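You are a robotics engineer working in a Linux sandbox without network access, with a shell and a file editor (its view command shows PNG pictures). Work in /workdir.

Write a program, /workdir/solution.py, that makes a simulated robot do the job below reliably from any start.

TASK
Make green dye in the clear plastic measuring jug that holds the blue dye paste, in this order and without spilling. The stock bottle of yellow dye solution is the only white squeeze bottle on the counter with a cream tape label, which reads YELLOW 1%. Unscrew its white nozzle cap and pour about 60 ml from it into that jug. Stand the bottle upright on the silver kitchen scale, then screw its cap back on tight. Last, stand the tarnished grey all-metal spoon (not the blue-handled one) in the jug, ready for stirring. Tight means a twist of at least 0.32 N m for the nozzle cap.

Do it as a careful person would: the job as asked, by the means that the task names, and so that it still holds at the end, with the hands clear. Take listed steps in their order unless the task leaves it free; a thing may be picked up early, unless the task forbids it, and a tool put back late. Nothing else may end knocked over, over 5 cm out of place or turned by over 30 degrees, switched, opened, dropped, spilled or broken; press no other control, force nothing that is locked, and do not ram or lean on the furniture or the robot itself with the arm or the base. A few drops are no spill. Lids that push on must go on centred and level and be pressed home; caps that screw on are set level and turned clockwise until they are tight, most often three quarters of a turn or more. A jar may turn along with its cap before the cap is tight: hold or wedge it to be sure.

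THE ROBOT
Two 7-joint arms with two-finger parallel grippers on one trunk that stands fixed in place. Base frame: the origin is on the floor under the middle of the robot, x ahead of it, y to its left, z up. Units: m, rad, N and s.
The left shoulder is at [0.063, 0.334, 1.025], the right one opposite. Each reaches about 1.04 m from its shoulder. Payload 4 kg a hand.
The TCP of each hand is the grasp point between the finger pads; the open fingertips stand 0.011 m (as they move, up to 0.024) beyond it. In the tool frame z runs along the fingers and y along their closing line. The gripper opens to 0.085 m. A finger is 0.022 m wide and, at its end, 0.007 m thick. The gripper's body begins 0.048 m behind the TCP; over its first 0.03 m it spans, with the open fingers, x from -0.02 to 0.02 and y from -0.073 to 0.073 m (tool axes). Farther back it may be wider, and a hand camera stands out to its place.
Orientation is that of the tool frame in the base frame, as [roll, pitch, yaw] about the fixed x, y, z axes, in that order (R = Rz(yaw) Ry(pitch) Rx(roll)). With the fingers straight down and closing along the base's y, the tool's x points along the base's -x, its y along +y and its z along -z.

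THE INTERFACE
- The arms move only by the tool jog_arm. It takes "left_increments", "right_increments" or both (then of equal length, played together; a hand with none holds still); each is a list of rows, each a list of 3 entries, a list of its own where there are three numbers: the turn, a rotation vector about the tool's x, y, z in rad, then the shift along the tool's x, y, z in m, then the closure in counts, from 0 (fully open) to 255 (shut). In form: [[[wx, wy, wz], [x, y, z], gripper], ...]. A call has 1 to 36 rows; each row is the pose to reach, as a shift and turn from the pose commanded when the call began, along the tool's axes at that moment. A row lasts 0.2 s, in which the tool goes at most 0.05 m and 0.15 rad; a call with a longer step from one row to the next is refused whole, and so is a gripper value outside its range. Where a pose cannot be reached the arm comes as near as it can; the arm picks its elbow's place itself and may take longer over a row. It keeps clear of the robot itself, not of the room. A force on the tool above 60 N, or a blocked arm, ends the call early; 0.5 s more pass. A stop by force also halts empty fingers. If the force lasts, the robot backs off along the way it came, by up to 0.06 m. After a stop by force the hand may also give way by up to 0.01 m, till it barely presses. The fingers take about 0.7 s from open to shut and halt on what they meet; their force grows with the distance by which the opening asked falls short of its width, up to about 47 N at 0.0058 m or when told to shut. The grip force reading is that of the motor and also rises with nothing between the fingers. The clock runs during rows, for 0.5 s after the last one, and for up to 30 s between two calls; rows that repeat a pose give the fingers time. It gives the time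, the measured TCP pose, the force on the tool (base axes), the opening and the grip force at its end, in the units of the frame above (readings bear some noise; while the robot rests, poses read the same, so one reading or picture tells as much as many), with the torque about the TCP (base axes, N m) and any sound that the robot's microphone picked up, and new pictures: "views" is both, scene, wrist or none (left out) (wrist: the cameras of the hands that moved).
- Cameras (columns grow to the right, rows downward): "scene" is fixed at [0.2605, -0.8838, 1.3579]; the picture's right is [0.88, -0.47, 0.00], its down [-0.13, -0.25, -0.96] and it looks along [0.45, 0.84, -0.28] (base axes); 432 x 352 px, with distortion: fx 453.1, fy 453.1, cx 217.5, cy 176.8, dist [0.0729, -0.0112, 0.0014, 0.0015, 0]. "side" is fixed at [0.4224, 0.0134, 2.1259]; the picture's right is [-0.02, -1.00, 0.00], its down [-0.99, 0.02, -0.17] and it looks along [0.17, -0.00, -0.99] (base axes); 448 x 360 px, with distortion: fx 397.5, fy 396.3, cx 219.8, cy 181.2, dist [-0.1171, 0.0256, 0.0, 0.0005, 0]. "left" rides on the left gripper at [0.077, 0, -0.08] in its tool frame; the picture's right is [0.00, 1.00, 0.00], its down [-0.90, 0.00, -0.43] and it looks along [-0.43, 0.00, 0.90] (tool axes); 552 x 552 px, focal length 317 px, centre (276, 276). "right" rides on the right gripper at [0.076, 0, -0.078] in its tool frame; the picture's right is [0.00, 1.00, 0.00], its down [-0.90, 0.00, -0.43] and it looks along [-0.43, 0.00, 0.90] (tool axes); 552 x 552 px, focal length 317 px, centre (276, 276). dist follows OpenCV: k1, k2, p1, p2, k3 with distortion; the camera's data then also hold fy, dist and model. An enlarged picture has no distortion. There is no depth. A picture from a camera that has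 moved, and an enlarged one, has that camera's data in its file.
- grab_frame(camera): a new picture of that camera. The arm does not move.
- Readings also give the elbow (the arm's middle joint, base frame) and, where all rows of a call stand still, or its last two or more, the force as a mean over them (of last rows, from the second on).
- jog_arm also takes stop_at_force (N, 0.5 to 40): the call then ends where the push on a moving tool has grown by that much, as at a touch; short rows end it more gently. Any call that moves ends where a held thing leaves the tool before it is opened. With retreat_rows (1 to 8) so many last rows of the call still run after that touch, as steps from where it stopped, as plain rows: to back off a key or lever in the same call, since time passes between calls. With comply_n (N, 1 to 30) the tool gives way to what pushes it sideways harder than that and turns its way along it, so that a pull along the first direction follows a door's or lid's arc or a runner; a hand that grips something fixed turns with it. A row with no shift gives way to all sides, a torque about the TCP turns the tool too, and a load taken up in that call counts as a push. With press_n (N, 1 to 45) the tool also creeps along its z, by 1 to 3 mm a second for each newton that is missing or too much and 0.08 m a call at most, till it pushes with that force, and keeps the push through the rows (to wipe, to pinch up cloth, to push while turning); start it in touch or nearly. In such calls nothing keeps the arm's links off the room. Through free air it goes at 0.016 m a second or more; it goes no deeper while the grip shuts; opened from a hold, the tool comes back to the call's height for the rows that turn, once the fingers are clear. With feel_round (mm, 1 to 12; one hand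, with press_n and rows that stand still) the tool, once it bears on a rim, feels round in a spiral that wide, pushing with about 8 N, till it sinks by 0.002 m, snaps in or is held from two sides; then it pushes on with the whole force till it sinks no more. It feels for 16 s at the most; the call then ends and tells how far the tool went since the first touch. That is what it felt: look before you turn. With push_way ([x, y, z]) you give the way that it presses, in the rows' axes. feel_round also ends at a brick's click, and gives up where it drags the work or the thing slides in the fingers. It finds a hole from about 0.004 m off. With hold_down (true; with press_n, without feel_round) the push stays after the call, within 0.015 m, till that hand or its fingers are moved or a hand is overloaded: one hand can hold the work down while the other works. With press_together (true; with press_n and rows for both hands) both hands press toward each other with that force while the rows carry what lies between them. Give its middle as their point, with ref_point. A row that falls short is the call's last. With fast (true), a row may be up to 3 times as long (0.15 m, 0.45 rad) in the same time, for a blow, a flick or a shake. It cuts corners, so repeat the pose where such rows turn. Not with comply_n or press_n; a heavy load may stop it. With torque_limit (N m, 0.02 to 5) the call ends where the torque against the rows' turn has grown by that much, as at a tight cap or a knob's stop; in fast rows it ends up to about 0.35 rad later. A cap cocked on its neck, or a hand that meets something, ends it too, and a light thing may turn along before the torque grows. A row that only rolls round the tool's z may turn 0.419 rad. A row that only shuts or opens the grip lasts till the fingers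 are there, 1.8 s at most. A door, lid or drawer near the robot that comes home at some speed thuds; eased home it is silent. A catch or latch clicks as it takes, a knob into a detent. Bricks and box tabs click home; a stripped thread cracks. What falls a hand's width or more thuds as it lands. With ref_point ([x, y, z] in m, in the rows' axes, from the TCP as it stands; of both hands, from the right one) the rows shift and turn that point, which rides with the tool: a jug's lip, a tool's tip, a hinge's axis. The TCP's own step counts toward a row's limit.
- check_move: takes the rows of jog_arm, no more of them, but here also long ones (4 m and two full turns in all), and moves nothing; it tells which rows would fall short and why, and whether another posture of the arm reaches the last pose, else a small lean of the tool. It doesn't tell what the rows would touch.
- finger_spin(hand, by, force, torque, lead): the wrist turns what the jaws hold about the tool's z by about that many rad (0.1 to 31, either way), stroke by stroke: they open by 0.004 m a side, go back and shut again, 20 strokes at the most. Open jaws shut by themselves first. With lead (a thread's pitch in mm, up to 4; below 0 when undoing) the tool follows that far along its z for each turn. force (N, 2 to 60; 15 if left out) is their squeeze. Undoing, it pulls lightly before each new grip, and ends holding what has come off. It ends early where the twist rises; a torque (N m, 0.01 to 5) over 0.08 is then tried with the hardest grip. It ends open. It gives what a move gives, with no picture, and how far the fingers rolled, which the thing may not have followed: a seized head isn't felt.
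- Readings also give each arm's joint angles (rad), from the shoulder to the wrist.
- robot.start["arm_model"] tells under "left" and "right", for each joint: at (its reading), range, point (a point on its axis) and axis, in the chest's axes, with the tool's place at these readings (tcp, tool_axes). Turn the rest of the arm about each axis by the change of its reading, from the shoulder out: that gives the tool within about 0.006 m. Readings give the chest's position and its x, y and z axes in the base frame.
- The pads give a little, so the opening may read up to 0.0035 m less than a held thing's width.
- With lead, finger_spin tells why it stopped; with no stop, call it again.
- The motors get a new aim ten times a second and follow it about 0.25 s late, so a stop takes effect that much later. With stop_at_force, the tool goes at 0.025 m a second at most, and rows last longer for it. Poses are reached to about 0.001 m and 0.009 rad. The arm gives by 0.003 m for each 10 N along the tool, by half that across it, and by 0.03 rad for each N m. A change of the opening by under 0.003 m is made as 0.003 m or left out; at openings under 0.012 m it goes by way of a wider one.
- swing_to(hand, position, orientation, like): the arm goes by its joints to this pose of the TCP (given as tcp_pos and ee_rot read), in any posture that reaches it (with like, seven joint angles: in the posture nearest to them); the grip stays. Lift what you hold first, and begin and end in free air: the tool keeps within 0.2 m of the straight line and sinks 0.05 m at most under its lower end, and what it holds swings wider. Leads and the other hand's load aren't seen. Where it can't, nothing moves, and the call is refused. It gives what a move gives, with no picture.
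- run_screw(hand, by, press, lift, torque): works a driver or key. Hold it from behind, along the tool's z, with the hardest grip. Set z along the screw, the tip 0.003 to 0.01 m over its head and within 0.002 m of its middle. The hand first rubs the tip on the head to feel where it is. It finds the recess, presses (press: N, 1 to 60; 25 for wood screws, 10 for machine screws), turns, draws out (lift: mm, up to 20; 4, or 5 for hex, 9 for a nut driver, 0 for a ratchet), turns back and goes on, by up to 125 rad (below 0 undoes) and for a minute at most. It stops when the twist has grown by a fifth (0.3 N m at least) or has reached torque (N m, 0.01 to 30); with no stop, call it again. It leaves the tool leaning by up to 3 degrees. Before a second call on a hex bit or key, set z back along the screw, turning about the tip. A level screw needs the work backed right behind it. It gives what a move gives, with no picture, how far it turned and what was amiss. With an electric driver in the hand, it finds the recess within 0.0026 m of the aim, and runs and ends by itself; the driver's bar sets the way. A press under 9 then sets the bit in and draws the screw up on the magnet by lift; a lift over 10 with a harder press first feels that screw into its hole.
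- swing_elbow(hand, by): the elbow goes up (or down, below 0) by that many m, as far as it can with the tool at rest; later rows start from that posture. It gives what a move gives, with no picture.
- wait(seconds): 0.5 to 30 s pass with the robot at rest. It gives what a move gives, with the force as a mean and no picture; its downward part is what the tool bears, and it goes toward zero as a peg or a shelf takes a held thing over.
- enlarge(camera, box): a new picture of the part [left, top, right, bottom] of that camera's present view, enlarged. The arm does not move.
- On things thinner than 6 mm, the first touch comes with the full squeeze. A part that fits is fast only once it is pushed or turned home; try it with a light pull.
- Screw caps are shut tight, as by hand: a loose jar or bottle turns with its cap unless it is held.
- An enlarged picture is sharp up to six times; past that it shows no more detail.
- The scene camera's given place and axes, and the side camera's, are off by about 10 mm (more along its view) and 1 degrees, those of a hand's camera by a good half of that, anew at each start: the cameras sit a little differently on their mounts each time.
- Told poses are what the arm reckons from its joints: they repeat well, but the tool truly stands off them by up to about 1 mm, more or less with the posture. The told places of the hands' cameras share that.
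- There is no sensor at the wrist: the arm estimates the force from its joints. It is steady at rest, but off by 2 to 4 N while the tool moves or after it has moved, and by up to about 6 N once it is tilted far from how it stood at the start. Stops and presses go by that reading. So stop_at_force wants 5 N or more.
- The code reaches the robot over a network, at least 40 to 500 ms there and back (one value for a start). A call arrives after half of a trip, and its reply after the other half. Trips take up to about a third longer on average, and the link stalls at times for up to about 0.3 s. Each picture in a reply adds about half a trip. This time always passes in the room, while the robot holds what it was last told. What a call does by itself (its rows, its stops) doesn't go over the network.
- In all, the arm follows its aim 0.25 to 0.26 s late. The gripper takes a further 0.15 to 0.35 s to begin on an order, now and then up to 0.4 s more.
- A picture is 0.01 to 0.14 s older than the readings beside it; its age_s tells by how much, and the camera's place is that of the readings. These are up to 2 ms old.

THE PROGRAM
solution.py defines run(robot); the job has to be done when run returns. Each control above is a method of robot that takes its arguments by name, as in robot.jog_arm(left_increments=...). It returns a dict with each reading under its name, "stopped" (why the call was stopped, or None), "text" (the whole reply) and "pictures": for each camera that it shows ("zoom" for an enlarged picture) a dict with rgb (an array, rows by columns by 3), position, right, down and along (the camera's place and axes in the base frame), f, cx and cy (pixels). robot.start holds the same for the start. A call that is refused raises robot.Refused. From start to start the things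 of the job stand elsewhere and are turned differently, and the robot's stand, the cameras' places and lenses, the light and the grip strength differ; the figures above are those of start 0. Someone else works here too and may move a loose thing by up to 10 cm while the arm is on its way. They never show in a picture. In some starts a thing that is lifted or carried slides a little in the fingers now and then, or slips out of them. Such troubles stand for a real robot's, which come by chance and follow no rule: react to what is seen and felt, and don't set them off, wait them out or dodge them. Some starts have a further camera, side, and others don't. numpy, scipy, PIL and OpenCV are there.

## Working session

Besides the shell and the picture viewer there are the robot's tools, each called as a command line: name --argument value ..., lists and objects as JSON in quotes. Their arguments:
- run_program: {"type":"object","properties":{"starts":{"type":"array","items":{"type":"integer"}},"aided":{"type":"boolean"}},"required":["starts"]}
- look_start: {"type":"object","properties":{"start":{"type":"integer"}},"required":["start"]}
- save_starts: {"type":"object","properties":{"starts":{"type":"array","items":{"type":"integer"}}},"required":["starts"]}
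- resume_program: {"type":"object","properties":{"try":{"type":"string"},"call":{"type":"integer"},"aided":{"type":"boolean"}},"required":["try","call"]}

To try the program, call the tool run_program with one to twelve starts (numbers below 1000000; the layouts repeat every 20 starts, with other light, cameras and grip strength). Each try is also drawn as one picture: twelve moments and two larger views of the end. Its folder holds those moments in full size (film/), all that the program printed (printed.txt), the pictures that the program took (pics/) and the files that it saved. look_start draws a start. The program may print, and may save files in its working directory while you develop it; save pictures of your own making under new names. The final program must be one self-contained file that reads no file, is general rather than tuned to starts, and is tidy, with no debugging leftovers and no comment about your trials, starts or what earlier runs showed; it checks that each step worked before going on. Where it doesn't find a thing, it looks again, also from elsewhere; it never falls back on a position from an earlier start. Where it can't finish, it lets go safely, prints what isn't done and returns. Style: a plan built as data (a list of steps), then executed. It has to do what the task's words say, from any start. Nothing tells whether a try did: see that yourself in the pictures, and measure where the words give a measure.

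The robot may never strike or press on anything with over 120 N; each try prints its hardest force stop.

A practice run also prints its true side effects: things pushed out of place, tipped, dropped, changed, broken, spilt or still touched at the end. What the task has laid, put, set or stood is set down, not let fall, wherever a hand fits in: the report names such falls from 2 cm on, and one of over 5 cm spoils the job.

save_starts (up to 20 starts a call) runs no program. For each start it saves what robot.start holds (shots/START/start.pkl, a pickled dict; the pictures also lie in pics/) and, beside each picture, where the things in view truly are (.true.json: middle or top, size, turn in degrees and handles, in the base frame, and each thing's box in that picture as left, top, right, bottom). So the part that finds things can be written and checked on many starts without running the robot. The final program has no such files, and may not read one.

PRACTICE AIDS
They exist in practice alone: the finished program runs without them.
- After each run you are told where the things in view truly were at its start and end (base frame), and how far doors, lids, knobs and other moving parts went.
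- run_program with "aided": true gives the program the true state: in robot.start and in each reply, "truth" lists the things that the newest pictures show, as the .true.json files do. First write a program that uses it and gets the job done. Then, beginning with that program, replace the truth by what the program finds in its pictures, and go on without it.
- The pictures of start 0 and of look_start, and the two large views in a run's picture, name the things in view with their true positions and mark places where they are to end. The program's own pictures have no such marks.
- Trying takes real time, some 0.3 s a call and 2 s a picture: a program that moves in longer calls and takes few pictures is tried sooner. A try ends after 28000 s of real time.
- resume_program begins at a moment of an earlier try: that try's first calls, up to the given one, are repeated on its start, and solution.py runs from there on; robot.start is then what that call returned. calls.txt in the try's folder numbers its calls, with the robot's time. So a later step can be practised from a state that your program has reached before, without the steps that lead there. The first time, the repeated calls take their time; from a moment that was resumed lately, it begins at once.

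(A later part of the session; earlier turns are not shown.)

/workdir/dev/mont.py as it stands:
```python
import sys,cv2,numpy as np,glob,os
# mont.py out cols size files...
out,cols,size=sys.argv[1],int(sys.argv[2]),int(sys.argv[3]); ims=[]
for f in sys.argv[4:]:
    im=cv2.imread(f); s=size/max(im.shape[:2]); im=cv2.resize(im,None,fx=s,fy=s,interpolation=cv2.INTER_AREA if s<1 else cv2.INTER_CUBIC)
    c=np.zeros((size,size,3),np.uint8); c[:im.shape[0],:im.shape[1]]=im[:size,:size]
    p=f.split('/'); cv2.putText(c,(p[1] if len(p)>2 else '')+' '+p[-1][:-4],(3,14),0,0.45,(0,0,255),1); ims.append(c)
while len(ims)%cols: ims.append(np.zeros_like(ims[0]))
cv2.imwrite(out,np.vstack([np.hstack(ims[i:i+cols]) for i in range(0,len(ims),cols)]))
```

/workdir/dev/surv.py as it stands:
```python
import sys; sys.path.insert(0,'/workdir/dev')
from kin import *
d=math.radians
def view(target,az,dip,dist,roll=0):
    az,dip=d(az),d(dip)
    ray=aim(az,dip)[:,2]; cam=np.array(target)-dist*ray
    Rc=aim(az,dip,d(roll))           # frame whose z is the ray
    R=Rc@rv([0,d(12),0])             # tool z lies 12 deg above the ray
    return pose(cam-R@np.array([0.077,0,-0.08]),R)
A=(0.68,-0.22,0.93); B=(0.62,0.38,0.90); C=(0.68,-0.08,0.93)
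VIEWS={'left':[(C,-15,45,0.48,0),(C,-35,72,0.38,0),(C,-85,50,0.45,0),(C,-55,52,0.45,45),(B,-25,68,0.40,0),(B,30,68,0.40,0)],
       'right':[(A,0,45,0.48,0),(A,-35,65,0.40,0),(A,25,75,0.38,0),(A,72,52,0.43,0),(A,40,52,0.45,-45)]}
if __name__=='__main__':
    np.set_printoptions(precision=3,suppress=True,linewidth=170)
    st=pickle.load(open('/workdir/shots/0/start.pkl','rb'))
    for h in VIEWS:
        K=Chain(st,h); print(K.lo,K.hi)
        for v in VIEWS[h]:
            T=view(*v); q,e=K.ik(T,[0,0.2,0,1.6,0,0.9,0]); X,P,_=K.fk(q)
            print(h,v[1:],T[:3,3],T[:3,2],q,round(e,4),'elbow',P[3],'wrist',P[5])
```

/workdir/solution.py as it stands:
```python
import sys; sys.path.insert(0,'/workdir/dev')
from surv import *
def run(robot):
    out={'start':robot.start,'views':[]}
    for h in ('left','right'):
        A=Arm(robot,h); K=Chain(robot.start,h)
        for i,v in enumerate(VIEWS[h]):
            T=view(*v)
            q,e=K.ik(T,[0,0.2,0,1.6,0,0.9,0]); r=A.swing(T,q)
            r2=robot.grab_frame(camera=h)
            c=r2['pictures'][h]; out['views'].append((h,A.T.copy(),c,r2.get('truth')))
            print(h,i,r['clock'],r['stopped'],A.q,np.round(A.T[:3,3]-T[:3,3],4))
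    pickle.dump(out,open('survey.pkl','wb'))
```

```bash
cd /workdir
cut -c1-210 runs/008_start0/printed.txt | tail -42; sed -n 1,200p runs/008_start0/solution.py | cut -c1-200 | head -60
```

```text
start    367.9 LF[1.8 0.3 2.2] Mz-0.36 z1.0035 w0.05| RF[-0.4  1.  -1.2] Mz-0.21 Mt0.18 z1.0953 w0.0384   ([0.734, -0.35, 0.999], -49.0, 0) ([0.734, -0.351, 1.087], -42.0, 0)
-4 [-49.0, -46.0] Lz -0.07 Rz -0.01 Rtool -0.00 err z -0.15 tool 0.06 Laz -40.20 [0.7 0.4 0.8] 0.0384 
-8 [-49.0, -50.0] Lz -0.07 Rz -0.07 Rtool 0.11 err z 0.01 tool -0.08 Laz -40.20 [ 1.1  0.5 -0.2] 0.0384 
-12 [-49.0, -53.0] Lz -0.05 Rz 0.16 Rtool -0.10 err z 0.11 tool -0.17 Laz -40.26 [ 3.6 -0.3  0. ] 0.0384 
-16 [-49.0, -58.0] Lz -0.04 Rz 0.09 Rtool -0.02 err z -0.27 tool 0.19 Laz -40.31 [ 1.4  0.  -0.6] 0.0384 
-20 [-49.0, -61.0] Lz -0.06 Rz 0.00 Rtool 0.01 err z 0.00 tool -0.05 Laz -40.31 [ 0.7 -0.9  0.2] 0.0384 
-24 [-49.0, -65.0] Lz 0.01 Rz 0.11 Rtool -0.09 err z -0.04 tool -0.04 Laz -40.31 [ 0.7 -0.2 -0.4] 0.0384 
-28 [-49.0, -69.0] Lz 0.00 Rz -0.02 Rtool 0.04 err z 0.07 tool -0.13 Laz -40.20 [ 0.6  1.  -1.8] 0.0384 
-32 [-49.0, -73.0] Lz 0.00 Rz -0.10 Rtool -0.01 err z 0.00 tool -0.07 Laz -40.31 [ 0.8  1.8 -1.2] 0.0384 
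-36 [-49.0, -77.0] Lz 0.00 Rz 0.08 Rtool -0.01 err z 0.16 tool -0.16 Laz -40.20 [ 0.9  0.7 -1.7] 0.0384 
-40 [-49.0, -81.0] Lz -0.05 Rz -0.11 Rtool -0.04 err z 0.04 tool -0.06 Laz -40.37 [-0.7  1.7 -2.3] 0.0384 
-44 [-50.0, -85.0] Lz -0.30 Rz 0.13 Rtool -0.10 err z 0.14 tool -0.15 Laz -40.30 [ 1.3 -0.9 -2.5] 0.0384 
-48 [-50.0, -89.0] Lz -0.22 Rz 0.20 Rtool -0.09 err z 0.47 tool -0.38 Laz -40.60 [ 2.2 -1.3 -2.3] 0.0384 
-52 [-50.0, -93.0] Lz -0.33 Rz 0.16 Rtool -0.29 err z 0.23 tool -0.23 Laz -40.66 [-0.1  0.8 -1. ] 0.0384 
-56 [-50.0, -97.0] Lz -0.68 Rz 0.13 Rtool -0.19 err z 0.51 tool -0.41 Laz -40.77 [ 1.3  0.5 -1. ] 0.0384 
-60 [-50.0, -101.0] Lz -0.62 Rz 0.35 Rtool -0.37 err z 0.73 tool -0.60 Laz -40.89 [ 1.4  0.  -1.4] 0.0384 
-64 [-53.0, -105.0] Lz -0.41 Rz 0.31 Rtool -0.29 err z 0.29 tool -0.15 Laz -40.66 [ 0.5  0.1 -1.3] 0.0384 
-68 [-55.0, -108.0] Lz -0.52 Rz 0.35 Rtool -0.29 err z 1.05 tool -0.84 Laz -41.06 [-0.4  1.1  0.6] 0.0384 
-72 [-55.0, -112.0] Lz -0.63 Rz 0.34 Rtool -0.44 err z 0.92 tool -0.68 Laz -41.12 [-0.5  0.1 -0.2] 0.0384 
-76 [-55.0, -116.0] Lz -0.62 Rz 0.40 Rtool -0.66 err z 0.94 tool -0.67 Laz -41.17 [-0.5  1.  -0.4] 0.0384 
-80 [-56.0, -118.0] Lz -0.72 Rz 0.60 Rtool -0.68 err z 1.16 tool -0.86 Laz -41.69 [ 0.8 -0.2 -1.3] 0.0379 
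-84 [-57.0, -118.0] Lz -0.70 Rz 0.58 Rtool -0.60 err z 0.98 tool -0.75 Laz -41.52 [ 1.8  0.1 -0.9] 0.0379 
-88 [-57.0, -119.0] Lz -1.07 Rz 0.74 Rtool -0.83 err z 1.25 tool -0.94 Laz -41.80 [ 2.3  1.  -0.3] 0.0377 
-92 [-58.0, -120.0] Lz -1.13 Rz 0.75 Rtool -0.76 err z 1.70 tool -1.32 Laz -42.15 [ 1.9 -1.2 -1.3] 0.0372 
-96 [-59.0, -121.0] Lz -1.64 Rz 1.21 Rtool -1.08 err z 2.01 tool -1.61 Laz -42.49 [ 3.1 -2.4 -1.9] 0.0377 
import sys; sys.path.insert(0,'/workdir/dev')
from exp import *
def run(robot):
    x=X(robot); L,R,KL,KR,st=x.L,x.R,x.KL,x.KR,x.st
    L.grip=R.grip=255
    st('start',robot.start)
    T0=R.T.copy(); G=T0[:3,3]+T0[:3,2]*0.0123
    def cap(a): 
        Q=rv([0,0,a]); return pose(G+Q@(T0[:3,3]-G)+UP*0.0037*a/6.28,Q@T0[:3,:3])
    a=0
    for i in range(24):
        a-=d(4)
        r=R.play([cap(a+d(2)),cap(a),cap(a)]); R.take(r); L.take(r)
        c=[t['yaw'] for t in r.get('truth',[]) if t['name'] in('nozzle cap','dye stock bottle') and t['foot_top_z'][1]>1]
        e=Rot.from_matrix(R.T[:3,:3]@cap(a)[:3,:3].T).as_rotvec()
        print(round(math.degrees(a)),c,'Lz %.2f Rz %.2f Rtool %.2f'%(L.M[2],R.M[2],R.M@R.T[:3,2]),'err z %.2f tool %.2f'%(math.degrees(e[2]),math.degrees(e@R.T[:3,2])), 'Laz %.2f'%math.degrees(math.at
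```

```bash
cd /workdir; cut -c1-200 runs/009_start0/printed.txt | tail -24; cut -c1-160 runs/004_start0/printed.txt | tail -32
```

```text
-4 [-62.0, -124.0] Lz -1.40 Rz 1.26 Rtool -1.10 err z 0.19 tool -0.19 Laz -42.43 [-0.2  0.2 -2.1] 0.0377 
-8 [-66.0, -128.0] Lz -1.38 Rz 0.93 Rtool -0.93 err z -0.25 tool 0.27 Laz -42.15 [-0.4  2.1 -1.3] 0.0377 
-12 [-70.0, -132.0] Lz -1.19 Rz 0.71 Rtool -0.83 err z -0.38 tool 0.42 Laz -41.80 [-1.1  1.9 -1.5] 0.0377 
-16 [-74.0, -136.0] Lz -0.79 Rz 0.66 Rtool -0.73 err z -0.56 tool 0.63 Laz -41.63 [-0.8  1.6 -0.4] 0.0377 
-20 [-79.0, -140.0] Lz -0.54 Rz 0.40 Rtool -0.51 err z -0.86 tool 0.84 Laz -41.23 [-1.3  2.7 -1.5] 0.0377 
-24 [-84.0, -145.0] Lz -0.52 Rz 0.15 Rtool -0.29 err z -1.55 tool 1.40 Laz -40.76 [-0.7  2.8 -0.7] 0.0377 
-28 [-86.0, -148.0] Lz -0.93 Rz 0.56 Rtool -0.58 err z -0.36 tool 0.31 Laz -41.62 [-2.1  1.6 -0.5] 0.0377 
-32 [-89.0, -151.0] Lz -1.13 Rz 1.04 Rtool -1.02 err z 0.34 tool -0.42 Laz -42.32 [-2.2  1.2 -1.8] 0.0377 
-36 [-93.0, -154.0] Lz -1.43 Rz 1.08 Rtool -1.09 err z 0.28 tool -0.37 Laz -42.42 [-2.8  2.7 -2.2] 0.0377 
-40 [-97.0, -159.0] Lz -1.27 Rz 0.97 Rtool -1.03 err z 0.01 tool -0.26 Laz -42.20 [-2.3  0.9 -1.9] 0.0377 
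-44 [-102.0, -163.0] Lz -1.12 Rz 0.80 Rtool -0.72 err z -0.57 tool 0.25 Laz -41.80 [-4.1  0.2 -2. ] 0.0377 
-48 [-106.0, -168.0] Lz -0.71 Rz 0.55 Rtool -0.54 err z -0.93 tool 0.61 Laz -41.52 [-4.9  1.  -1.7] 0.0377 
-52 [-110.0, -172.0] Lz -0.49 Rz 0.57 Rtool -0.63 err z -0.91 tool 0.62 Laz -40.99 [-3.1  3.7 -1. ] 0.0377 
-56 [-115.0, -176.0] Lz -0.64 Rz 0.13 Rtool -0.29 err z -1.12 tool 0.92 Laz -41.00 [-2.4  2.8 -0.6] 0.0377 
-60 [-115.0, -177.0] Lz -0.76 Rz 0.31 Rtool -0.53 err z 2.30 tool -1.84 Laz -41.22 [-1.5  2.5  0.9] 0.0377 
-64 [-116.0, -178.0] Lz -1.16 Rz 0.64 Rtool -0.78 err z 5.05 tool -4.02 Laz -41.91 [0.8 2.5 2. ] 0.0377 
-68 [-117.0, -179.0] Lz -1.19 Rz 1.01 Rtool -1.05 err z 7.47 tool -5.89 Laz -42.31 [1.6 3.3 3. ] 0.0377 
-72 [-118.0, 180.0] Lz -1.40 Rz 1.18 Rtool -1.18 err z 10.10 tool -7.87 Laz -42.60 [2.2 3.1 6.4] 0.0377 
-76 [-120.0, 178.0] Lz -1.24 Rz 1.20 Rtool -1.16 err z 11.73 tool -8.80 Laz -42.65 [6.  5.9 8.1] 0.0379 
-80 [-121.0, 177.0] Lz -1.50 Rz 1.26 Rtool -1.21 err z 13.98 tool -10.48 Laz -42.77 [5.5 5.3 9.5] 0.0379 
-84 [-123.0, 175.0] Lz -1.26 Rz 0.88 Rtool -0.89 err z 16.46 tool -12.35 Laz -42.48 [ 7.4  5.7 10.4] 0.0379 
-88 [-124.0, 174.0] Lz -1.24 Rz 1.00 Rtool -0.93 err z 19.54 tool -14.88 Laz -42.54 [ 7.4  5.8 12.7] 0.0379 
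-92 [-125.0, 173.0] Lz -1.20 Rz 0.84 Rtool -0.86 err z 22.53 tool -17.36 Laz -42.37 [ 8.8  5.7 14.1] 0.0379 
-96 [-126.0, 172.0] Lz -1.22 Rz 0.92 Rtool -0.88 err z 25.64 tool -19.83 Laz -42.37 [ 9.3  5.  14.4] 0.0379 
pull     60.5 LF[0.5 3.1 0.8] Mz-0.07 z0.9871 w0.0504| RF[ 0.3 -1.4 -5.7] Mz-0.11 Mt-0.05 z1.0799 w0.0372   ([0.744, -0.221, 0.983], -11.0, 0) ([0.744, -0.22, 1
unpull   61.4 LF[-0.4  3.2 -0.6] Mz-0.18 z0.9847 w0.0504| RF[ 0.6 -1.7 -1.8] Mz-0.06 Mt0.02 z1.0772 w0.0372   ([0.744, -0.221, 0.981], -11.0, 0) ([0.744, -0.22,
shut     67.7 LF[ 0.6  0.9 -0.5] Mz-0.14 z0.9843 w0.0504| RF[0.  0.8 2.8] Mz-0.2 Mt0.07 z1.0777 w0.0384   ([0.744, -0.221, 0.981], -11.0, 0) ([0.744, -0.221, 1.
turn     71.2 LF[-1.3  3.  -0.4] Mz-0.05 z0.9845 w0.0504| RF[-1.8 -1.3  2.6] Mz-0.28 Mt0.11 z1.0787 w0.0384   ([0.744, -0.221, 0.981], -11.0, 0) ([0.744, -0.221
pull     72.6 LF[-0.6  1.9  2.7] Mz-0.07 z0.9865 w0.0504| RF[-1.3 -1.4 -3.5] Mz-0.29 Mt0.07 z1.0806 w0.0384   ([0.744, -0.221, 0.983], -11.0, 0) ([0.744, -0.22,
unpull   73.5 LF[0.  0.6 1.2] Mz0.0 z0.9845 w0.0504| RF[-1.8 -1.2  0.4] Mz-0.15 Mt0.06 z1.0785 w0.0384   ([0.744, -0.221, 0.981], -11.0, 0) ([0.745, -0.22, 1.07
shut     79.7 LF[ 1.1  0.3 -0.6] Mz-0.11 z0.9846 w0.0504| RF[ 1.4 -1.9 -1.8] Mz-0.28 Mt0.19 z1.0777 w0.0372   ([0.744, -0.221, 0.981], -11.0, 0) ([0.744, -0.221
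turn     83.2 LF[-0.3  2.5  0.2] Mz-0.18 z0.9846 w0.0504| RF[ 1.1 -3.3 -1.9] Mz0.15 Mt-0.01 z1.0793 w0.0372   ([0.744, -0.221, 0.981], -11.0, 0) ([0.745, -0.22,
pull     85.2 LF[-1.3 -0.3  0.7] Mz-0.21 z0.9846 w0.0504| RF[ 2.7  0.1 -0.4] Mz0.05 Mt0.02 z1.084 w0.0372   ([0.744, -0.222, 0.981], -11.0, 0) ([0.745, -0.221, 
up       87.9 LF[-1.1  0.1  0.8] Mz-0.23 z0.9846 w0.0504| RF[ 0.4  0.7 -1.1] Mz-0.18 Mt0.18 z1.1108 w0.0372   ([0.744, -0.222, 0.981], -11.0, 0) ([0.744, -0.22,
wait     90.2 LF[-1.1  0.2  0.8] Mz-0.24 z0.9846 w0.0504| RF[ 0.5  0.7 -1.2] Mz-0.17 Mt0.16 z1.1108 w0.0372   ([0.744, -0.222, 0.981], -11.0, 0) ([0.744, -0.22,
clock: 90.2
left_tcp_pos: [0.7406, -0.2207, 0.9846]
left_ee_rot: [-0.286, -1.571, -3.03]
left_force: [-1.1, 0.2, 0.8]
left_mean force: [-1.14, 0.06, 0.61]
left_ft_torque: [-0.57, -0.09, -0.24]
left_grip_width: 0.0504
left_finger_force: 45.6
left_joint angles: [0.869, 1.171, -0.115, 1.122, -0.892, -1.038, 0.705]
left_elbow: [0.3138, 0.0381, 1.189]
right_tcp_pos: [0.7405, -0.2264, 1.1108]
right_ee_rot: [-3.136, -0.525, 0.941]
right_force: [0.5, 0.7, -1.2]
right_mean force: [0.44, 0.69, -1.12]
right_ft_torque: [-0.03, 0.06, -0.17]
right_grip_width: 0.0372
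right_finger_force: 47.0
right_joint angles: [-0.253, 0.796, -0.672, 0.707, 0.098, 1.365, 0.78]
right_elbow: [0.3461, -0.4111, 1.3219]
chest position: [-0.0, -0.0, 1.0248]
chest axes: [[1.0, 0.0, 0.0], [0.0, 1.0, 0.0], [0.0, 0.0, 1.0]]
```

```bash
cd /workdir; cat runs/005_start0/solution.py | cut -c1-220; cat runs/011_start0/solution.py | cut -c1-220; grep -i stop runs/00[4-9]*/printed.txt runs/01[01]*/printed.txt | cut -c1-330 | head
```

```text
import sys; sys.path.insert(0,'/workdir/dev')
from exp import *
def proj(c,p):
    v=np.asarray(p)-c['position']; z=v@c['along']; return np.array([c['cx']+c['f']*(v@c['right'])/z,c['cy']+c['f']*(v@c['down'])/z])
def run(robot):
    x=X(robot); L,R,KL,KR,st=x.L,x.R,x.KL,x.KR,x.st
    L.grip=R.grip=255
    j=np.array([0.65,-0.02,0.9])
    R.go(pose([0.62,-0.33,1.16],aim(d(30),d(60))))
    A=L.cmd[:3,:3]
    L.go(pose(L.cmd[:3,3]+UP*0.15,A),pose(j+[0,0.115,0.235],aim(0,0)),pose(j+[0,0.115,0.13],aim(0,0)),v=0.025)
    st('carried',L.last); print(L.q)
    a=d(65); B=aim(a,d(15)); u=np.array([math.cos(a),math.sin(a),0])
    camp=j-u*0.24+UP*0.15
    T=pose(camp-B@[0.077,0,-0.08],B)
    st('view',R.go(pose(T[:3,3]+UP*0.08,B),T,views='both')); print(R.q,T[:3,3])
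    c=R.last['pictures']['right']; p=proj(c,j+UP*0.05); box=[int(p[0]-100),int(p[1]-120),int(p[0]+100),int(p[1]+80)]
    robot.enlarge(camera='right',box=box)
    lip=np.array([0.0765,0.016,0.003])
    def P(th):
        A=aim(0,0,d(th))
        off=np.interp(th,[0,30,60,72],[0.099,0.06,0.02,0.012]); h=np.interp(th,[0,30,60,72,90],[0.2065,0.19,0.16,0.145,0.135])
        return pose(j+[0,off,h]-A@lip,A)
    st('tilt',L.play([P(t) for t in range(5,66,5)],views='both')); print(L.q)
    for th in range(68,86,2):
        st(f'th{th}',L.play([P(th-1),P(th)]))
        robot.enlarge(camera='right',box=box)
        st('w',robot.wait(seconds=2),False); print(L.last['left_mean force'],math.degrees(math.acos(L.T[2,0])))
        robot.enlarge(camera='right',box=box)
    print(L.last['truth'])
    st('back',L.play([P(t) for t in range(80,-1,-5)],views='both'))
    robot.grab_frame(camera='right')
import sys; sys.path.insert(0,'/workdir/dev')
from exp import *
def proj(c,p):
    v=np.asarray(p)-c['position']; z=v@c['along']; return np.array([c['cx']+c['f']*(v@c['right'])/z,c['cy']+c['f']*(v@c['down'])/z])
def run(robot):
    x=X(robot); L,R,KL,KR,st=x.L,x.R,x.KL,x.KR,x.st
    tr=truth(robot.start); s=tr['tarnished spoon']; c=np.array(s['centre']); c[2]=0.9; y=d(s['yaw']); u=np.array([math.cos(y),math.sin(y),0])
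    j=np.array(tr['mixing jug']['top']); j[2]=0.9
    def sp(n,r):
        t=truth(r).get('tarnished spoon'); print(n,(r['stopped'] or '')[:40],L.F,L.w,L.T[:3,3],L.q,t and (t['centre'],t['yaw'],t['tilt'],t['foot_top_z']))
    def zoom(cam,p,h):
        k=robot.grab_frame(camera=cam)['pictures'][cam]; p=proj(k,p); robot.enlarge(camera=cam,box=[int(p[0]-h),int(p[1]-h),int(p[0]+h),int(p[1]+h)])
    T=pose([0.45,-0.30,1.15],aim(d(50),d(20))); q,e=KR.ik(T,[0,0.2,0,1.5,0,1,0]); R.swing(T,q)
    B=aim(y+math.pi,d(90)); g=c-u*0.062
    T=pose(g+UP*0.10,B); q,e=KL.ik(T,[0,0.3,0,1.5,0,1,0]); print(q,e); L.swing(T,q)
    sp('pre',L.shut(180,views='wrist'))
    G=lambda h: pose(g+UP*h-B[:,2]*0.0245,B)
    sp('down',L.go(G(0.01),views='wrist'))
    for h in (0.004,0.002,0.0,-0.002,-0.004):
        sp(f'down{h}',L.go(G(h),v=0.005))
    sp('up',L.go(G(-0.001),v=0.005,views='wrist'))
    sp('shut',L.shut(255,views='wrist'))
    sp('lift',L.go(G(0.05),v=0.01,views='wrist'))
    az=d(-30); A=aim(az,d(33)); w=np.array([math.cos(az),math.sin(az),0]); tip=np.array([-0.156,0,0.021])
    P=lambda r,h: pose(j+w*r+UP*h-A@tip,A)
    sp('back',L.go(pose(g+[-0.08,0,0.2],B)))
    sp('over',L.go(P(-0.02,0.15),views='both'))
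    sp('in',L.go(P(-0.02,0.015),v=0.015)); zoom('right',j+UP*0.08,130)
    for h in (0.009,0.006,0.004,0.002): sp(f'in{h}',L.go(P(-0.018,h),v=0.005))
    zoom('right',j+UP*0.08,130)
    sp('open',L.shut(170,views='wrist'))
    zoom('right',j+UP*0.08,130)
    sp('away',L.go(pose(L.cmd[:3,3]-A[:,2]*0.1,A),v=0.02,views='wrist'))
    zoom('right',j+UP*0.08,130)
```

```bash
cd /workdir/dev; cat > t1.py <<'E'
import cv2,numpy as np
a=cv2.imread('/workdir/runs/004_start0/pics/048_right.png')[280:440,220:380]
b=cv2.imread('/workdir/runs/005_start0/pics/101_right.png')[280:440,220:380]
cv2.imwrite('/workdir/m.png',cv2.resize(np.hstack([a,b]),None,fx=5,fy=5,interpolation=cv2.INTER_CUBIC))
E
python t1.py
```

```text
(no output)
```

View /workdir/m.png

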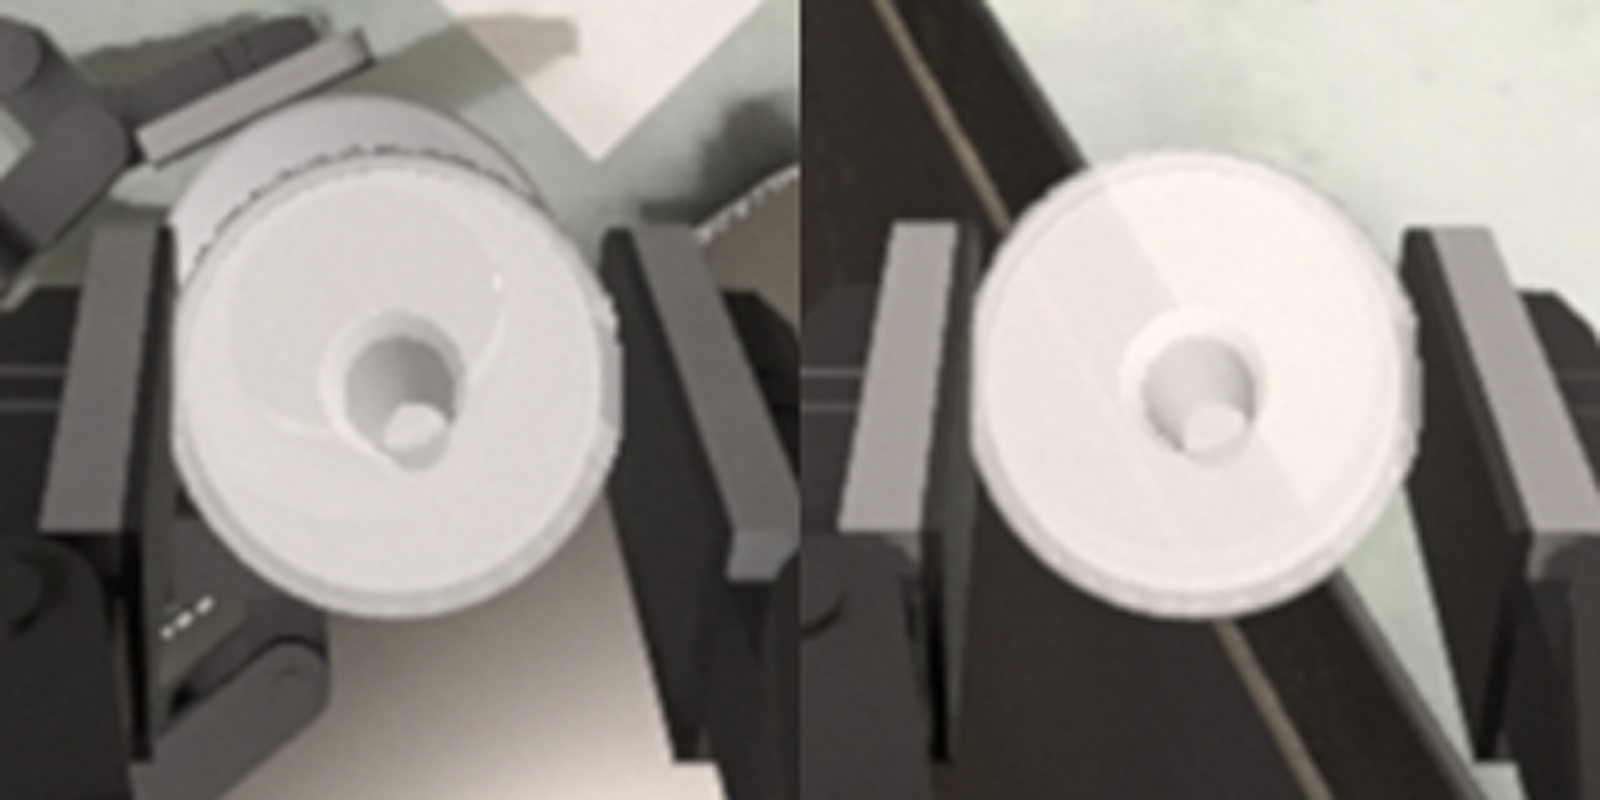

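```bash
cd /workdir; ls runs/011_start0/pics/*.png | tr '\n' ' '; python dev/mont.py m.png 4 440 $(ls runs/011_start0/pics/*left.png | tail -8)  $(ls runs/011_start0/pics/*right.png | tail -2) $(ls runs/011_start0/pics/*zoom.png | tail -2)
```

```text
runs/011_start0/pics/000_left.png runs/011_start0/pics/000_right.png runs/011_start0/pics/000_scene.png runs/011_start0/pics/000_side.png runs/011_start0/pics/004_left.png runs/011_start0/pics/005_left.png runs/011_start0/pics/012_left.png runs/011_start0/pics/013_left.png runs/011_start0/pics/015_left.png runs/011_start0/pics/017_left.png runs/011_start0/pics/017_scene.png runs/011_start0/pics/019_right.png runs/011_start0/pics/020_zoom.png runs/011_start0/pics/026_right.png runs/011_start0/pics/027_zoom.png runs/011_start0/pics/028_left.png runs/011_start0/pics/029_right.png runs/011_start0/pics/030_zoom.png runs/011_start0/pics/031_left.png runs/011_start0/pics/033_right.png runs/011_start0/pics/034_zoom.png 
```

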